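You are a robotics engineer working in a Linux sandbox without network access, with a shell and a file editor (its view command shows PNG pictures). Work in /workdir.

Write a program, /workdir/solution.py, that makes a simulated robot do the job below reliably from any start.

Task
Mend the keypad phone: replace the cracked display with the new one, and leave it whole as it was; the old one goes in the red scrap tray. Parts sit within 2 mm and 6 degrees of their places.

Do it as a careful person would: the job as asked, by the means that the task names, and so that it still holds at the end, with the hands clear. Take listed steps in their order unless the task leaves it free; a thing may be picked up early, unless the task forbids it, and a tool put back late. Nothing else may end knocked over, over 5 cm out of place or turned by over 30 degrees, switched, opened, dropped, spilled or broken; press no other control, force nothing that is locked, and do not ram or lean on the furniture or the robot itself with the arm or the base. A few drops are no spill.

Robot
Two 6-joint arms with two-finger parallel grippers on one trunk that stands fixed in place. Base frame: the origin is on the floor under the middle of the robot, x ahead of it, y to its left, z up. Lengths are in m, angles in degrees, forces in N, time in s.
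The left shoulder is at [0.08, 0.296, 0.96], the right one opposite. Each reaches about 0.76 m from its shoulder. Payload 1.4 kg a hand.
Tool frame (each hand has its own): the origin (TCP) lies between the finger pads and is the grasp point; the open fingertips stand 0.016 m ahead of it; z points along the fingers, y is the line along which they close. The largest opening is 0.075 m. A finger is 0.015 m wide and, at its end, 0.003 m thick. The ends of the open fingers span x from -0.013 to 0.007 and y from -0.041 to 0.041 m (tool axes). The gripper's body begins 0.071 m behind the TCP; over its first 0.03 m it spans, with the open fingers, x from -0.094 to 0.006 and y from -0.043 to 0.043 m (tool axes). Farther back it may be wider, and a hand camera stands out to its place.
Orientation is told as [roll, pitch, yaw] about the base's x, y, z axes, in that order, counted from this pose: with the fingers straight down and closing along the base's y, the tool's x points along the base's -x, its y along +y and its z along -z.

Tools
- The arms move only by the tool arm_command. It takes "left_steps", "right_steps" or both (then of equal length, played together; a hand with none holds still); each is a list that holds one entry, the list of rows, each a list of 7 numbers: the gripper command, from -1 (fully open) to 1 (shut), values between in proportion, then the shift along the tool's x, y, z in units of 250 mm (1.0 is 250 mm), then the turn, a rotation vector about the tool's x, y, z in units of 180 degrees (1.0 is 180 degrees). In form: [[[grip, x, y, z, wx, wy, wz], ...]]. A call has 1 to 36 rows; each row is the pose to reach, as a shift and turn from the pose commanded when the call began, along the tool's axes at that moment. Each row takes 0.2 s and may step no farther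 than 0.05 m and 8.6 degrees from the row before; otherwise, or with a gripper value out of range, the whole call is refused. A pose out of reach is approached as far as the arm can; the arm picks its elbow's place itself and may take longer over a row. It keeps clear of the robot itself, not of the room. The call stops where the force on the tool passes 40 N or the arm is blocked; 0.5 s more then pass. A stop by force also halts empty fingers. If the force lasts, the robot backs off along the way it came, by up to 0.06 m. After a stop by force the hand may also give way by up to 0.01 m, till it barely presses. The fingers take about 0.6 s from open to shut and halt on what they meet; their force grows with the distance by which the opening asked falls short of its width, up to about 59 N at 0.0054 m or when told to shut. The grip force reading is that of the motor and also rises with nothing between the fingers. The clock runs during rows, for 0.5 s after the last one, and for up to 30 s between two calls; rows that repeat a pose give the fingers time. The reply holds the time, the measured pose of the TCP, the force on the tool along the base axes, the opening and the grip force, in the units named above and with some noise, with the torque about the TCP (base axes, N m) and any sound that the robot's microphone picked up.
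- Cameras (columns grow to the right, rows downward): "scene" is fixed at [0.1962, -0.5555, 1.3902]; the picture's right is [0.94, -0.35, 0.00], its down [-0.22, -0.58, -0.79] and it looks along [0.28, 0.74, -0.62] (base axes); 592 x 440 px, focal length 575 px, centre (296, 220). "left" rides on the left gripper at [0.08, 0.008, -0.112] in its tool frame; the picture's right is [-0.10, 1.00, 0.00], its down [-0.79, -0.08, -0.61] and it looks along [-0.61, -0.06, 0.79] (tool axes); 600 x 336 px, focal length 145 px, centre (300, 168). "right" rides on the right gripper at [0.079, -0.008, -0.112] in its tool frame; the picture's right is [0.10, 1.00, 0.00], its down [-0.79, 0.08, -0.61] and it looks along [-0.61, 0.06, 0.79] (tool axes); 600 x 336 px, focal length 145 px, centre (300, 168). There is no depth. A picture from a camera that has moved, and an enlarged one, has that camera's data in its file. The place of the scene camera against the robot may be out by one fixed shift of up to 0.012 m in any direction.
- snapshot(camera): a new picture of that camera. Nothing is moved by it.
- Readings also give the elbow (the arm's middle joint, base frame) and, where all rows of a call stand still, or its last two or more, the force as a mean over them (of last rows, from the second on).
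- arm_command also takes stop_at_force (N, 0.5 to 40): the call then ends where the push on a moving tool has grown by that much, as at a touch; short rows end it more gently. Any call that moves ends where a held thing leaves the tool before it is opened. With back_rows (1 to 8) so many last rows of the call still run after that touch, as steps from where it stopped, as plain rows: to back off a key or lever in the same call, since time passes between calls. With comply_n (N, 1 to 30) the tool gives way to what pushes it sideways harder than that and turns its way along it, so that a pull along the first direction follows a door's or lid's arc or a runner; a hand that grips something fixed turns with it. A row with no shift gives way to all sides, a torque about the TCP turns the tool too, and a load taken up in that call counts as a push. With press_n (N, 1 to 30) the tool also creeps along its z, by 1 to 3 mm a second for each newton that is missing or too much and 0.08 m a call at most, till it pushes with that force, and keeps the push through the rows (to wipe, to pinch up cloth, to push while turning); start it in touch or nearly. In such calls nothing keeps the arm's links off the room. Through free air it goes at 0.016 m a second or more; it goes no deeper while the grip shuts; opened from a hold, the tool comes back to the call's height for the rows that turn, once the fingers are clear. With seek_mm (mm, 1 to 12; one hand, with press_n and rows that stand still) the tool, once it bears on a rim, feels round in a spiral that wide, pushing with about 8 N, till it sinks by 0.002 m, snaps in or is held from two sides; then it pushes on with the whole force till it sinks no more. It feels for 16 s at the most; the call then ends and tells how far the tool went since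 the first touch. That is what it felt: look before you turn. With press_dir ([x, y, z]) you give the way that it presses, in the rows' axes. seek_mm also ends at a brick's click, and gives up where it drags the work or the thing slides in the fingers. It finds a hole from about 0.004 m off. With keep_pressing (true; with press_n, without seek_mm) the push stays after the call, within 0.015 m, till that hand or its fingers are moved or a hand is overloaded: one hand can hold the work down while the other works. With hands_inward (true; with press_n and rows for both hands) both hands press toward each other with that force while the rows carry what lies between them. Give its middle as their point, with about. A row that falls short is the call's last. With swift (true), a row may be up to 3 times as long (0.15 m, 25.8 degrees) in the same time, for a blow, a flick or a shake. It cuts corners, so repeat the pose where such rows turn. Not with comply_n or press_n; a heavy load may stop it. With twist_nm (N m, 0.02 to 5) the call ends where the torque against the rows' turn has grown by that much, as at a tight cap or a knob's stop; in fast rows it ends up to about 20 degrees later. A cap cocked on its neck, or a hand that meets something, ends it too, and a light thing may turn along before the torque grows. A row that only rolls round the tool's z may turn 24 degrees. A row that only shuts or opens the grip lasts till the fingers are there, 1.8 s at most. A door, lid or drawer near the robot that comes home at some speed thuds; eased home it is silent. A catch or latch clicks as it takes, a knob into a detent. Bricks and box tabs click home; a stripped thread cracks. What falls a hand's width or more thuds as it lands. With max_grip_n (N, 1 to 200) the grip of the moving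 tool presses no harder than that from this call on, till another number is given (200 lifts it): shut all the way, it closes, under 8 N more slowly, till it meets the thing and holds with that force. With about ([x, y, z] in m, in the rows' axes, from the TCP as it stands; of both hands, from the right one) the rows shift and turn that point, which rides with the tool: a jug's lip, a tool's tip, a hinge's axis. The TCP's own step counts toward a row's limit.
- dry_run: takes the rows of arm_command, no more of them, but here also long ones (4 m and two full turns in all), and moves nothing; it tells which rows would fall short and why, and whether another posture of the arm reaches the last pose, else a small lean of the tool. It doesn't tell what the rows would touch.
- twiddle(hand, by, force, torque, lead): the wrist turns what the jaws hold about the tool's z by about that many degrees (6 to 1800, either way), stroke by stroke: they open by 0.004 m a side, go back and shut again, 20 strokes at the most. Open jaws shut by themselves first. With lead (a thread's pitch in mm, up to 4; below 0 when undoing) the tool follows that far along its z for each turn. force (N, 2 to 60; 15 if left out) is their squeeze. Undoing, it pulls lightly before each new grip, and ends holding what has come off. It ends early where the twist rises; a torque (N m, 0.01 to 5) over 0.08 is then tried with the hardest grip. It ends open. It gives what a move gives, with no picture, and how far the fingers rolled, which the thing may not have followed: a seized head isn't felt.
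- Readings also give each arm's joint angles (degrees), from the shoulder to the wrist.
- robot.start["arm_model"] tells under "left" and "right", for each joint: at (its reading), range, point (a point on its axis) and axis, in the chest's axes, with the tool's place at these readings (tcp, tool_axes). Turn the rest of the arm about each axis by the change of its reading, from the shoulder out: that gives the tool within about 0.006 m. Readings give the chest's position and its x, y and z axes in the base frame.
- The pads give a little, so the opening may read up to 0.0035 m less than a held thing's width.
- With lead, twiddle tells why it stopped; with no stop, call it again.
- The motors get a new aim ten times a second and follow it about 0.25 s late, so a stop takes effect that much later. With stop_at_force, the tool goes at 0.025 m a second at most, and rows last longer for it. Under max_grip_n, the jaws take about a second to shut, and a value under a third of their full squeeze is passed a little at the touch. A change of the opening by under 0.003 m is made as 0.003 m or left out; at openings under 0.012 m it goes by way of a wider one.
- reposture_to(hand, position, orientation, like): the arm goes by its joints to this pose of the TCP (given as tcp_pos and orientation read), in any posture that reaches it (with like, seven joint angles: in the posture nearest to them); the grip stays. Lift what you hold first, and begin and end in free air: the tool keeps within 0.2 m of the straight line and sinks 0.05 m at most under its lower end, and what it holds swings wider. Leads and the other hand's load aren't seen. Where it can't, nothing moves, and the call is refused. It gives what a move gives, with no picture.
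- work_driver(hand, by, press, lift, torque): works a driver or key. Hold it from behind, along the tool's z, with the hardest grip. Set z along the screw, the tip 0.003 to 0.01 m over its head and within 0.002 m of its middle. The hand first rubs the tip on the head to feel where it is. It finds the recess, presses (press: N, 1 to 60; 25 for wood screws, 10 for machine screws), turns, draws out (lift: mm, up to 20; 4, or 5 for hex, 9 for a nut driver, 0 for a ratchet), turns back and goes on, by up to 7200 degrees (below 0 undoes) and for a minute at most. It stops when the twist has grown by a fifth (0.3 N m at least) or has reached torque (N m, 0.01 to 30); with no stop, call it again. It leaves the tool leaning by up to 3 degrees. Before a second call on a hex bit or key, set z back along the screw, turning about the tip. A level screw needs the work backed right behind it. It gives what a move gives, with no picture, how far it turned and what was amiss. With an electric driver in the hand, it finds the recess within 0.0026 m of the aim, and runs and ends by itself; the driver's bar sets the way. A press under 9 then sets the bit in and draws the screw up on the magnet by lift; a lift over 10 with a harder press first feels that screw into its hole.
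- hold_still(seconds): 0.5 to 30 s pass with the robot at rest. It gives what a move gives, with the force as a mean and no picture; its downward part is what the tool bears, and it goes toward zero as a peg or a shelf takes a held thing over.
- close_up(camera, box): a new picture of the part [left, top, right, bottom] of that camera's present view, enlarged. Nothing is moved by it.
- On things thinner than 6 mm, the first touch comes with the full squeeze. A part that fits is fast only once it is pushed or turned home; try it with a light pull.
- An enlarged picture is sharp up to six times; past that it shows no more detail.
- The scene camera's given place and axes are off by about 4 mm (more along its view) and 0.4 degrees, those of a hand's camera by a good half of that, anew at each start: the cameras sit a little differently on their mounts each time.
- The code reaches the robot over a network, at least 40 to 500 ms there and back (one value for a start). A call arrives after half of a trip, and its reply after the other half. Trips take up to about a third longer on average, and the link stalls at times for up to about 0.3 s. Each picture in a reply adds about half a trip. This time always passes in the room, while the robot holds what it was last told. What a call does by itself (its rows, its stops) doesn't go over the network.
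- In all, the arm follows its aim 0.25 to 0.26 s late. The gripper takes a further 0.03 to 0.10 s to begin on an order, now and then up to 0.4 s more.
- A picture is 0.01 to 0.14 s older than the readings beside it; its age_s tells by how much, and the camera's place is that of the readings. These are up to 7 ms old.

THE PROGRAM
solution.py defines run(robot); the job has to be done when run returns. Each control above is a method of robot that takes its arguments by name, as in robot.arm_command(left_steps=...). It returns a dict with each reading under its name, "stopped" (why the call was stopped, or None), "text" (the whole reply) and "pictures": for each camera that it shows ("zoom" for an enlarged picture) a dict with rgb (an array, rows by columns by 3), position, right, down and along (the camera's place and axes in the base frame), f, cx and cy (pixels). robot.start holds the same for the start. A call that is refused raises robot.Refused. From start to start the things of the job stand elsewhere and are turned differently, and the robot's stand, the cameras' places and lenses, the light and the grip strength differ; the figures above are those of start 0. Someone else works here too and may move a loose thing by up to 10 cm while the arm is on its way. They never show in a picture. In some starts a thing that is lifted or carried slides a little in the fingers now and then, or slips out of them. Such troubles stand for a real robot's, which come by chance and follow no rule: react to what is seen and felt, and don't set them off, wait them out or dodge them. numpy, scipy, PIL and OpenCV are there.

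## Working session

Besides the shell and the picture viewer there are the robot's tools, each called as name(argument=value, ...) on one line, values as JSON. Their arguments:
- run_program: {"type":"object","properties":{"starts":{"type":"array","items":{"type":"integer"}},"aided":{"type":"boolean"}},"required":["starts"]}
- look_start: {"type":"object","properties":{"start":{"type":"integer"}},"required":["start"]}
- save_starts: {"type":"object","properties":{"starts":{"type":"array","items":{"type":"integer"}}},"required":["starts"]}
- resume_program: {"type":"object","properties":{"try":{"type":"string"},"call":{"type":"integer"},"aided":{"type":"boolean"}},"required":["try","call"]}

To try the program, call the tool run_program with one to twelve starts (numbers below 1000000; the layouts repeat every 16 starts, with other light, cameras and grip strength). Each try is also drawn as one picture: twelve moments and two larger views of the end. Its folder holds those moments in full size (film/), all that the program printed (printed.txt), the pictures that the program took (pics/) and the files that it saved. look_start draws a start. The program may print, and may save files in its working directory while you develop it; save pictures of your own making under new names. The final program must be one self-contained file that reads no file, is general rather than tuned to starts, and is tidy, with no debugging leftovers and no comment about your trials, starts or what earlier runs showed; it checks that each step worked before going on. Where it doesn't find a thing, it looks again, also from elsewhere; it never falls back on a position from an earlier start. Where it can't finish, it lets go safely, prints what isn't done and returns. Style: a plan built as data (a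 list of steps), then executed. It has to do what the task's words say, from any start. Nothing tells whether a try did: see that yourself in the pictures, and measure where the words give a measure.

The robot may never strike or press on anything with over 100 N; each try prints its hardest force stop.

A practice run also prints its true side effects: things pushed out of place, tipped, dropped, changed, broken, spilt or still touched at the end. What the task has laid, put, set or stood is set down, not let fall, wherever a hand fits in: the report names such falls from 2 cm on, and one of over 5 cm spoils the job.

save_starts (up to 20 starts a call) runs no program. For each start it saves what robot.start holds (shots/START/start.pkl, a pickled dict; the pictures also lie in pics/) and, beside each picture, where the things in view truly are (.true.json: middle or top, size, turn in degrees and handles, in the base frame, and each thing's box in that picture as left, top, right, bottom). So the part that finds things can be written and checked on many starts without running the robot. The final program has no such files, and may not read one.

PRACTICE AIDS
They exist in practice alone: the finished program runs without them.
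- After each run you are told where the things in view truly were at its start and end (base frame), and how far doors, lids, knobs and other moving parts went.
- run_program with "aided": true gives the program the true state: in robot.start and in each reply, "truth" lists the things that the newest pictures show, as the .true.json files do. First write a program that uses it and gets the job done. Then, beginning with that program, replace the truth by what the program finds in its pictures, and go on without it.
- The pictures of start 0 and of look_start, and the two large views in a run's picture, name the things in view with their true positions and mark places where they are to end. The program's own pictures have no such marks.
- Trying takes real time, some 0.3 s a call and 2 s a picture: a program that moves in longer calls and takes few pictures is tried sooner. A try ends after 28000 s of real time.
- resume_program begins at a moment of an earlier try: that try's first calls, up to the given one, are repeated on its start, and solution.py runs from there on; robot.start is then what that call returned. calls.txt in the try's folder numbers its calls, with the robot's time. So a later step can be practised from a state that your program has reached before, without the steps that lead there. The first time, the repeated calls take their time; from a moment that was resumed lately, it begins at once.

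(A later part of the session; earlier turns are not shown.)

View /workdir/m.png

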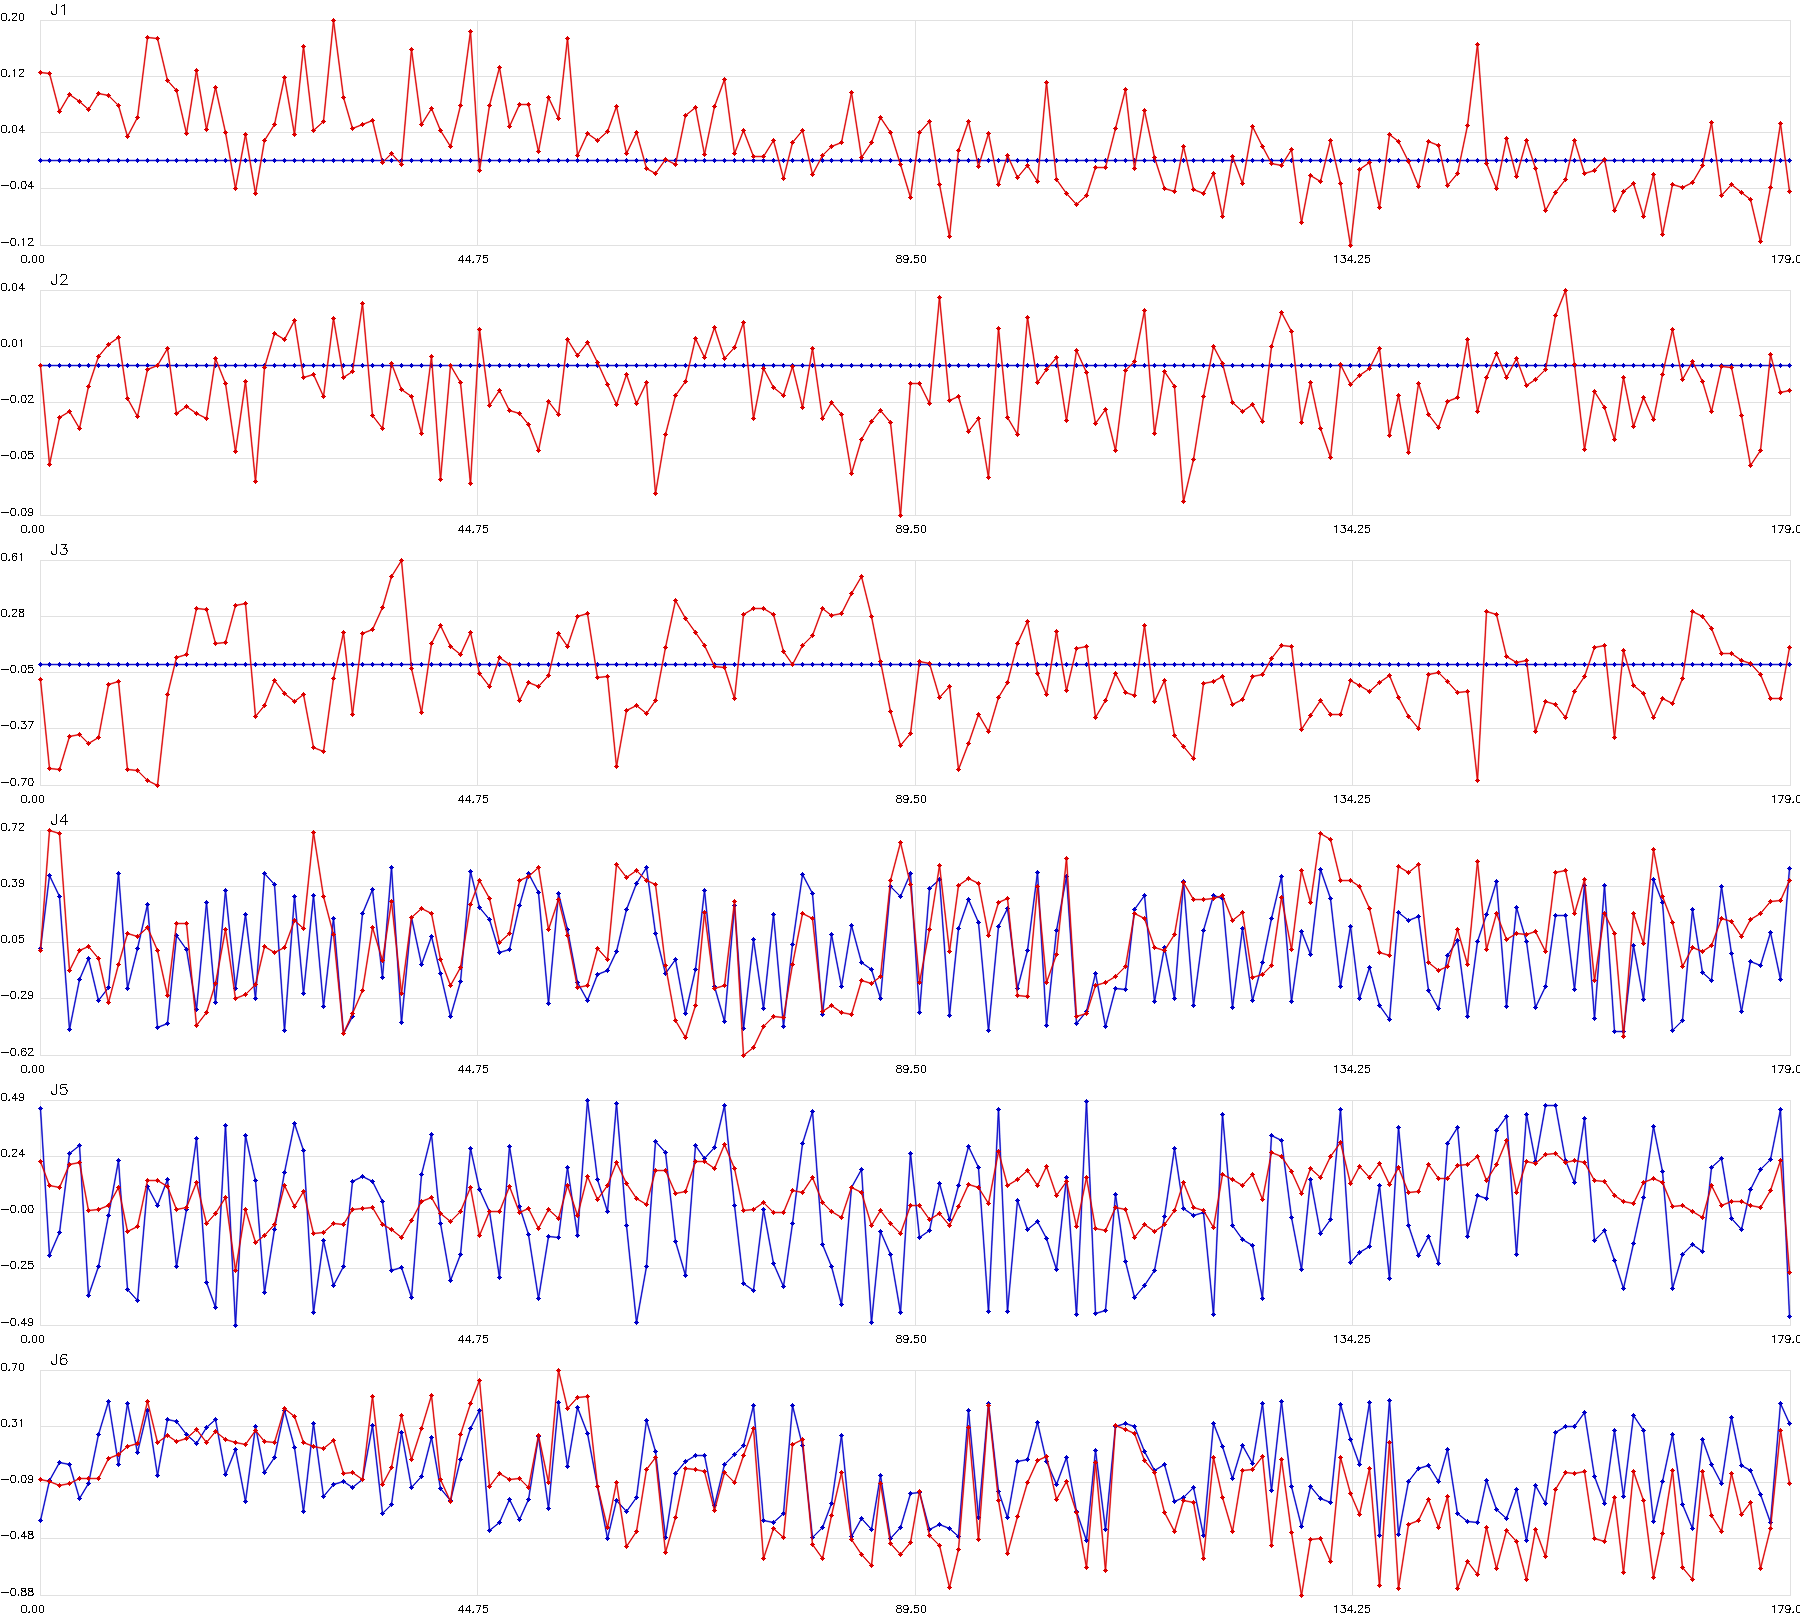

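View /workdir/m2.png

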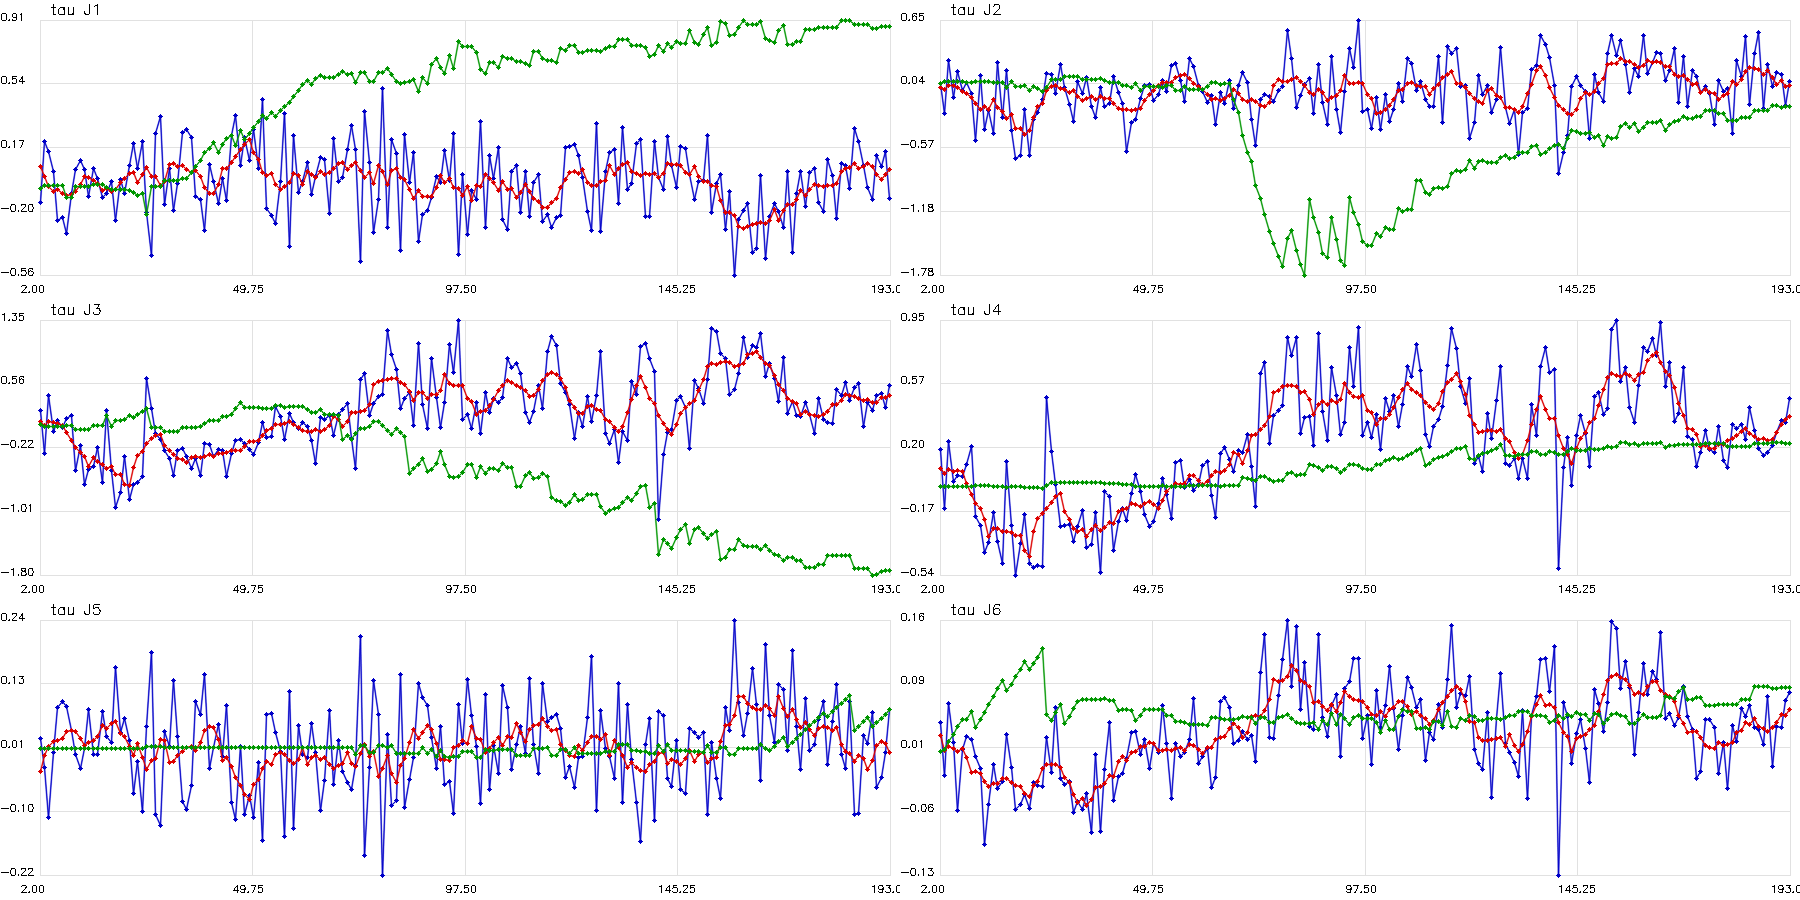

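```bash
cd /workdir && ls && cat mk.sh && wc -l *.py
```

```text
all_scene.png
an1.py
an2.py
an3.py
an4.py
an5.py
an6.py
arm.py
ba.py
base.py
dev.py
e1.py
e2.py
e3.py
e4.py
e5.py
fing.pkl
kin.py
lg.py
m.png
m2.png
mk.sh
mod.py
mont.py
pics
plot.py
reach.py
runs
shots
shots.py
solution.py
start0
t1.py
t2.py
t3.py
t4.py
t5.py
views.pkl
vis.py
vt.py
#!/bin/bash
cat vis.py <(grep -v '^from vis' mod.py) arm.py dev.py $1 > solution.py
   15 an1.py
   35 an2.py
   19 an3.py
   11 an4.py
   15 an5.py
   14 an6.py
  121 arm.py
   31 ba.py
   40 base.py
   28 dev.py
   15 e1.py
   24 e2.py
   56 e3.py
   20 e4.py
   23 e5.py
   27 kin.py
   11 lg.py
   59 mod.py
   13 mont.py
   16 plot.py
   40 reach.py
   15 shots.py
  402 solution.py
   18 t1.py
   11 t2.py
   30 t3.py
   13 t4.py
   29 t5.py
  139 vis.py
   29 vt.py
 1319 total
```

```bash
cd /workdir && cat vis.py mod.py
```

```text
import numpy as np, cv2
from scipy.spatial import ConvexHull
from scipy.spatial.transform import Rotation as Rot
from scipy.ndimage import gaussian_filter1d

COLOURS = dict(table=(165,135,100), plate=(180,185,200), plate_side=(115,105,100), orange=(170,80,45), orange_side=(125,55,30),
    black=(35,35,38), blue=(55,75,135), blue_side=(40,55,105), yellow=(205,160,40), yellow_side=(160,120,25),
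    white=(215,215,220), white_side=(165,165,165), red=(190,60,55), red_side=(140,35,30), green=(70,160,90), glass=(55,55,60),
    steel=(160,162,168), steel_side=(110,110,112), board=(45,100,75), teal=(10,135,180), teal_side=(10,95,130), finger=(50,50,52), label=(140,143,150),
    unknown=(0,0,0))
NAMES=list(COLOURS)
PALETTE=np.array([COLOURS[n] for n in NAMES],float)
FEATURE=np.array([[.3,.3,.3],[.9,-.9,0],[.55,.55,-1.1]])

def frame(pos=(0,0,0),turn=(0,0,0)):
    T=np.eye(4);T[:3,:3]=Rot.from_rotvec(turn,degrees=True).as_matrix();T[:3,3]=pos;return T
def inv(T): return np.linalg.inv(T)
def apply(T,X): return X@T[:3,:3].T+T[:3,3]
def twist(T): return np.r_[T[:3,3],Rot.from_matrix(T[:3,:3]).as_rotvec(degrees=True)]

def ring(x0,x1,y0,y1,z,r):
    pts=[]
    for k,(x,y,sx,sy) in enumerate([(x1,y1,-1,-1),(x0,y1,1,-1),(x0,y0,1,1),(x1,y0,-1,1)]):
        for a in (np.radians(90*k+np.linspace(0,90,5)) if r[k] else [0]):
            pts.append([x+sx*r[k]+r[k]*np.cos(a),y+sy*r[k]+r[k]*np.sin(a),z])
    return np.array(pts)
class Solid:
    """An upright prism with rounded corners."""
    def __init__(s,x0,x1,y0,y1,z0,z1,colour,r=0.,side=None,edges='tbv',top=None):
        if np.isscalar(r): r=[r]*4
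        x0,x1=sorted([x0,x1]);y0,y1=sorted([y0,y1])
        lo=ring(x0,x1,y0,y1,z0,r);hi=ring(*((*sorted(top[:2]),*sorted(top[2:])) if top else (x0,x1,y0,y1)),z1,r)
        n=np.cross(np.roll(lo,-1,0)-lo,hi-lo);n/=np.linalg.norm(n,axis=1)[:,None]+1e-12
        s.planes=np.vstack([[0,0,1,-z1],[0,0,-1,z0],np.c_[n,-(n*lo).sum(1)]])
        kinds=dict(t=(hi,np.roll(hi,-1,0)),b=(lo,np.roll(lo,-1,0)),v=(lo,hi))
        s.edges=np.concatenate([np.stack(kinds[k],1) for k in edges]) if edges else np.zeros((0,2,3))
        side=side or (colour+'_side' if colour+'_side' in COLOURS else colour)
        s.paint=np.array([NAMES.index(colour)]+[NAMES.index(side)]*(len(s.planes)-1))
        s.corners=np.vstack([lo,hi])

def cast(scene,rays):
    """scene: list of (solids, pose in camera). Gives depth and paint for each ray (z=1)."""
    depth=np.full(len(rays),np.inf);paint=np.full(len(rays),NAMES.index('unknown'))
    for solids,T in scene:
        o=inv(T)[:3,3];d=rays@T[:3,:3]
        for s in solids:
            c=apply(T,s.corners)
            if c[:,2].min()>1:
                q=c[:,:2]/c[:,2:];idx=np.nonzero(((rays[:,:2]>=q.min(0))&(rays[:,:2]<=q.max(0))).all(1))[0]
                if not len(idx): continue
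            else: idx=np.arange(len(rays))
            den=d[idx]@s.planes[:,:3].T;den[den==0]=1e-12
            t=-(s.planes[:,:3]@o+s.planes[:,3])/den
            tin=np.where(den<0,t,-np.inf);face=tin.argmax(1);tin=tin.max(1)
            hit=(tin<=np.where(den>0,t,np.inf).min(1))&(tin>0)&(tin<depth[idx])
            depth[idx[hit]]=tin[hit];paint[idx[hit]]=s.paint[face[hit]]
    return depth,paint

class Picture:
    def __init__(s,p):
        s.rgb=p['rgb'];s.f=p['f'];s.c=np.array([p['cx'],p['cy']])-.5
        s.pose=np.eye(4);s.pose[:3,:3]=Rot.from_matrix(np.array([p['right'],p['down'],p['along']]).T).as_matrix();s.pose[:3,3]=np.array(p['position'])*1000
        im=s.rgb.astype(np.float32);s.size=np.array(im.shape[1::-1])
        s.feat=cv2.GaussianBlur(im,(0,0),.7)@FEATURE.T.astype(np.float32)
    def project(s,X): return s.c+s.f*X[...,:2]/X[...,2:]
    def rays(s,uv): return np.c_[(uv-s.c)/s.f,np.ones(len(uv))]
    def inside(s,uv,m=3): return ((uv>m)&(uv<s.size-1-m)).all(-1)
    def sample(s,im,uv):
        uv=uv.astype(np.float32);return cv2.remap(im,uv[...,0],uv[...,1],cv2.INTER_LINEAR,borderMode=cv2.BORDER_REPLICATE)

def edge_points(pic,solids,T,others,gap=5,width=2.):
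    """Visible points on colour borders: place, direction, expected contrast"""
    E=np.concatenate([s.edges for s in solids])
    C=apply(T,E);C[...,2]=np.maximum(C[...,2],20)
    L=np.linalg.norm(np.diff(pic.project(C),axis=1)[:,0],axis=1)
    count=np.minimum(np.round(L/gap).astype(int),150)
    k=np.repeat(np.arange(len(E)),count);t=np.concatenate([(np.arange(n)+.5)/n for n in count if n]+[[]])
    X=E[k,0]+(E[k,1]-E[k,0])*t[:,None];D=E[k,1]-E[k,0];D/=np.linalg.norm(D,axis=1)[:,None]
    uv,n=normals(pic,T,X,D);z=apply(T,X)[:,2]
    ok=pic.inside(uv)&(z>20);X,D,uv,n,z,k,t=X[ok],D[ok],uv[ok],n[ok],z[ok],k[ok],t[ok]
    offs=np.array([-width,-.05,.05,width])
    depth,paint=cast([(solids,T)]+others,pic.rays((uv[None]+offs[:,None,None]*n).reshape(-1,2)))
    depth=depth.reshape(4,-1);paint=paint.reshape(4,-1)
    a,b=PALETTE[paint[0]],PALETTE[paint[3]]
    want=(b-a)@FEATURE.T
    ok=(np.minimum(depth[1],depth[2])>z-.4)&(paint[0]==paint[1])&(paint[2]==paint[3])&(np.linalg.norm(want,axis=1)>25)
    ok&=(paint!=NAMES.index('unknown')).all(0)
    return dict(X=X[ok],D=D[ok],want=want[ok],k=k[ok],t=t[ok],paint=paint[1:3,ok].T)
def normals(pic,T,X,D):
    uv=pic.project(apply(T,X));d=pic.project(apply(T,X+.01*D))-uv
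    return uv,np.c_[-d[:,1],d[:,0]]/(np.linalg.norm(d,axis=1)[:,None]+1e-12)
def match(pic,uv,n,want,reach):
    """Offset along each normal to the best step of the expected kind, and its strength"""
    t=np.arange(-reach-1,reach+1.01,.5)
    tang=np.c_[n[:,1],-n[:,0]]
    P=uv[:,None]+t[None,:,None]*n[:,None]
    prof=sum(pic.sample(pic.feat,P+k*tang[:,None]) for k in(-1.5,0,1.5))/3
    g=prof[:,2:]-prof[:,:-2];t=t[1:-1]
    size=np.linalg.norm(want,axis=1)
    r=np.einsum('ntc,nc->nt',g,want/size[:,None])
    cos=r/(np.linalg.norm(g,axis=2)+1e-6)
    peak=np.zeros_like(r,bool);peak[:,1:-1]=(r[:,1:-1]>=r[:,:-2])&(r[:,1:-1]>r[:,2:])
    good=np.where(peak&(cos>.6),np.minimum(r/(size[:,None]*.2),1+.1*r/(size[:,None]*.2)),0)
    i=np.clip((good*np.exp(-.5*(t/reach)**2)).argmax(1),1,len(t)-2);j=np.arange(len(i))
    a,b,c=r[j,i-1],r[j,i],r[j,i+1]
    off=t[i]+.25*np.clip((a-c)/np.minimum(a-2*b+c,-1e-6),-1,1)
    w=np.clip(good[j,i],0,1);w[(w<.15)|(b<2)]=0
    return off,w
def jacobian(pic,T,X,n):
    """pixels along n per mm and degree of a move in the thing's own frame"""
    C=apply(T,X);g=np.c_[n,-(n*C[:,:2]).sum(1)/C[:,2]]*(pic.f/C[:,2:])@T[:3,:3]
    return np.c_[g,np.cross(X,g)*np.pi/180]
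def fit(pic,solids,T,others=(),sigma=(20,20,20,10,10,10),reaches=(12,8,5,3,2,2),prior=None):
    prior=T if prior is None else prior
    W=np.diag(1/np.array(sigma,float)**2)
    for reach in reaches:
        e=edge_points(pic,solids,T,[(s,T if P is None else P) for s,P in others])
        if len(e['X'])<10: return T,0,None,e
        uv,n=normals(pic,T,e['X'],e['D']);off,w=match(pic,uv,n,e['want'],reach)
        goal=uv+off[:,None]*n
        for _ in range(4):
            r=((goal-pic.project(apply(T,e['X'])))*n).sum(1);J=jacobian(pic,T,e['X'],n)
            ww=w/(1+(r/(reach/3))**2)**2/4
            H=J.T@(J*ww[:,None])+W
            x=np.linalg.solve(H,J.T@(ww*r)+W@twist(inv(T)@prior))
            T=T@frame(x[:3],x[3:])
    e.update(goal=goal,n=n,w=w,r=r)
    return T,np.mean((w>0)&(np.abs(r)<1.2)),H,e
def draw(pic,T,e,s=2):
    im=cv2.resize(pic.rgb,None,fx=s,fy=s,interpolation=cv2.INTER_CUBIC)
    uv=pic.project(apply(T,e['X']))
    for i,p in enumerate(uv):
        ok='w' not in e or (e['w'][i]>0 and abs(e['r'][i])<1.2)
        cv2.circle(im,tuple(np.round(((p+.5)*s-.5)*8).astype(int)),8,(0,255,0) if ok else (255,0,255),-1,cv2.LINE_AA,3)
    return im
def render(pic,scene):
    u,v=np.meshgrid(np.arange(pic.size[0]),np.arange(pic.size[1]))
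    d,p=cast(scene,pic.rays(np.c_[u.ravel(),v.ravel()].astype(float)))
    return PALETTE[p].reshape(*u.shape,3).astype(np.uint8)
from vis import *
P0=dict(px=88,py=43,pz=8,pr=6,sx0=28,sx1=40,sy0=26.5,sy1=33,sz=24,ex0=65.5,ex1=72,ey=13,
 bx=65,by=26,bz0=20,bz1=29,br=8,cz=38,wx0=-42,wx1=-6,wy=15.5,gx=53,gw=4.5,gy=29,gyi=26.4,gz0=26,gz1=40,gzb=38,
 kx0=4.3,kx1=45.7,ky=16.6,kz=39.7,kl=.4,ksx0=3.5,ksx1=46.5,ksy=17.2,scx=80,scy=35,scz=9)
def build(p):
    g=type('G',(),p)
    M={}
    M['table']=[Solid(-600,600,-600,600,-5,0,'table',edges='')]
    J=[Solid(-g.px,g.px,-g.py,g.py,0,g.pz,'plate',g.pr,edges='t')]
    for a in(-1,1):
        for b in(-1,1):
            J.append(Solid(*sorted([a*g.sx0,a*g.sx1]),*sorted([b*g.sy0,b*g.sy1]),g.pz,g.sz,'orange'))
        J.append(Solid(*sorted([a*g.ex0,a*g.ex1]),-g.ey,g.ey,g.pz,g.sz,'orange'))
    J.append(Solid(-55,55,-16,16,g.pz,g.bz0,'unknown',edges=''))
    J.append(Solid(-g.bx,g.bx,-g.by,g.by,g.bz0,g.bz1,'black',g.br))
    M['jig']=J
    z0,z1=g.bz1,g.cz
    M['cover']=[Solid(-g.bx,g.wx0,-g.by,g.by,z0,z1,'blue',[0,g.br,g.br,0]),Solid(g.wx1,g.bx,-g.by,g.by,z0,z1,'blue',[g.br,0,0,g.br]),
        Solid(g.wx0,g.wx1,g.wy,g.by,z0,z1,'blue'),Solid(g.wx0,g.wx1,-g.by,-g.wy,z0,z1,'blue'),Solid(g.wx0,g.wx1,-g.wy,g.wy,z0,z1-2,'glass',edges='')]
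    M['guard']=[]
    for a in(-1,1):
        x0,x1=a*g.gx-g.gw,a*g.gx+g.gw
        M['guard']+=[Solid(x0,x1,-g.gy,g.gy,g.gzb,g.gz1,'yellow'),Solid(x0,x1,g.gyi,g.gy,g.gz0,g.gzb,'yellow'),Solid(x0,x1,-g.gy,-g.gyi,g.gz0,g.gzb,'yellow')]
    K=[Solid(g.ksx0,g.ksx1,-g.ksy,g.ksy,31,g.kz-.02,'black')]
    xs=np.linspace(g.kx0-g.kl,g.kx1+g.kl,6);ys=np.linspace(-g.ky-g.kl,g.ky+g.kl,4)
    for i in range(5):
        for j in range(3):
            K.append(Solid(xs[i]+g.kl,xs[i+1]-g.kl,ys[j]+g.kl,ys[j+1]-g.kl,g.kz-.02,g.kz,{(0,0):'green',(0,2):'red'}.get((i,j),'white'),edges='t'))
    M['keypad']=K
    return M
def whole(M): return M['jig']+M['cover']+M['guard']+M['keypad']
def coarse(pic,solids,T,others,span=20,step=1.5,yaws=(0,),blur=2):
    e=edge_points(pic,solids,T,[(s,T if P is None else P) for s,P in others],gap=9)
    f=cv2.GaussianBlur(pic.feat,(0,0),blur)
    G=np.dstack([cv2.Sobel(f,-1,1,0),cv2.Sobel(f,-1,0,1)])/8
    G=G/(np.linalg.norm(G,axis=2,keepdims=True)+4)
    best=(-1,None)
    g=np.arange(-span,span+.01,step);S=np.stack([*np.meshgrid(g,g),0*np.meshgrid(g,g)[0]],-1).reshape(-1,3)
    for y in yaws:
        Ty=T@frame(turn=(0,0,y));uv,n=normals(pic,Ty,e['X'],e['D']);w=e['want']/np.linalg.norm(e['want'],axis=1)[:,None]
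        k=np.c_[n[:,:1]*w,n[:,1:]*w].astype(np.float32)
        uv=np.round(pic.project(apply(Ty,e['X'])[None]+(S@T[:3,:3].T)[:,None])).astype(int)
        ins=pic.inside(uv);uv[~ins]=0
        sc=(np.maximum(np.einsum('snc,nc->sn',G[uv[...,1],uv[...,0]],k),0)**2*ins).mean(1)
        i=sc.argmax()
        if sc[i]>best[0]: best=(sc[i],T@frame(S[i],(0,0,y)))
    return best
F0=dict(f0=7,b0=-3.5,t0=3,z0=16,z1=1.5,f1=8,b1=-16,t1=5.5,z2=-6,f2=8.5,b2=-21.5,t2=7,f3=11,b3=-48,t3=25,i3=0,dw=0)
def fingers(p,w):
    L=[(p['z0'],p['f0'],p['b0'],0,p['t0']),(p['z1'],p['f1'],p['b1'],0,p['t1']),(p['z2'],p['f2'],p['b2'],0,p['t2']),(-45,p['f3'],p['b3'],p['i3'],p['t3'])]
    S=[];h=w/2+p['dw']
    for s in(-1,1):
        for a,b in zip(L[:-1],L[1:]):
            S.append(Solid(b[2],b[1],s*(h+b[3]),s*(h+b[4]),b[0],a[0],'finger',top=(a[2],a[1],s*(h+a[3]),s*(h+a[4])),edges='tv'))
    return S
BACK=[([Solid(-5000,5000,-5000,5000,1000,1001,'table',edges='')],np.eye(4))]

P0.update(px=88,py=43,pz=8,pr=6,sx0=28,sx1=40,sy0=27.6,sy1=33.25,sz=23.66,ex0=67,ex1=72.35,ey=13,bx=64.9,by=25.9,bz0=20.6,bz1=29,br=7,cz=36.8,wx0=-41.3,wx1=-6.7,wy=15,gx=53,gw=4.5,gy=28.95,gyi=26.2,gz0=26.3,gz1=40,gzb=38,kx0=4.6,kx1=45.4,ky=16.35,kz=39.8,kl=.5,ksx0=3.6,ksx1=46.4,ksy=17.4)
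F0.update(f0=7,b0=-4,t0=2.75,z0=16,z1=1.8,f1=7,b1=-16.9,t1=5.26,z2=-11.5,f2=7.1,b2=-24.4,t2=7.55,f3=7.2,b3=-44.5,t3=21.4,i3=.3,dw=.05)
```

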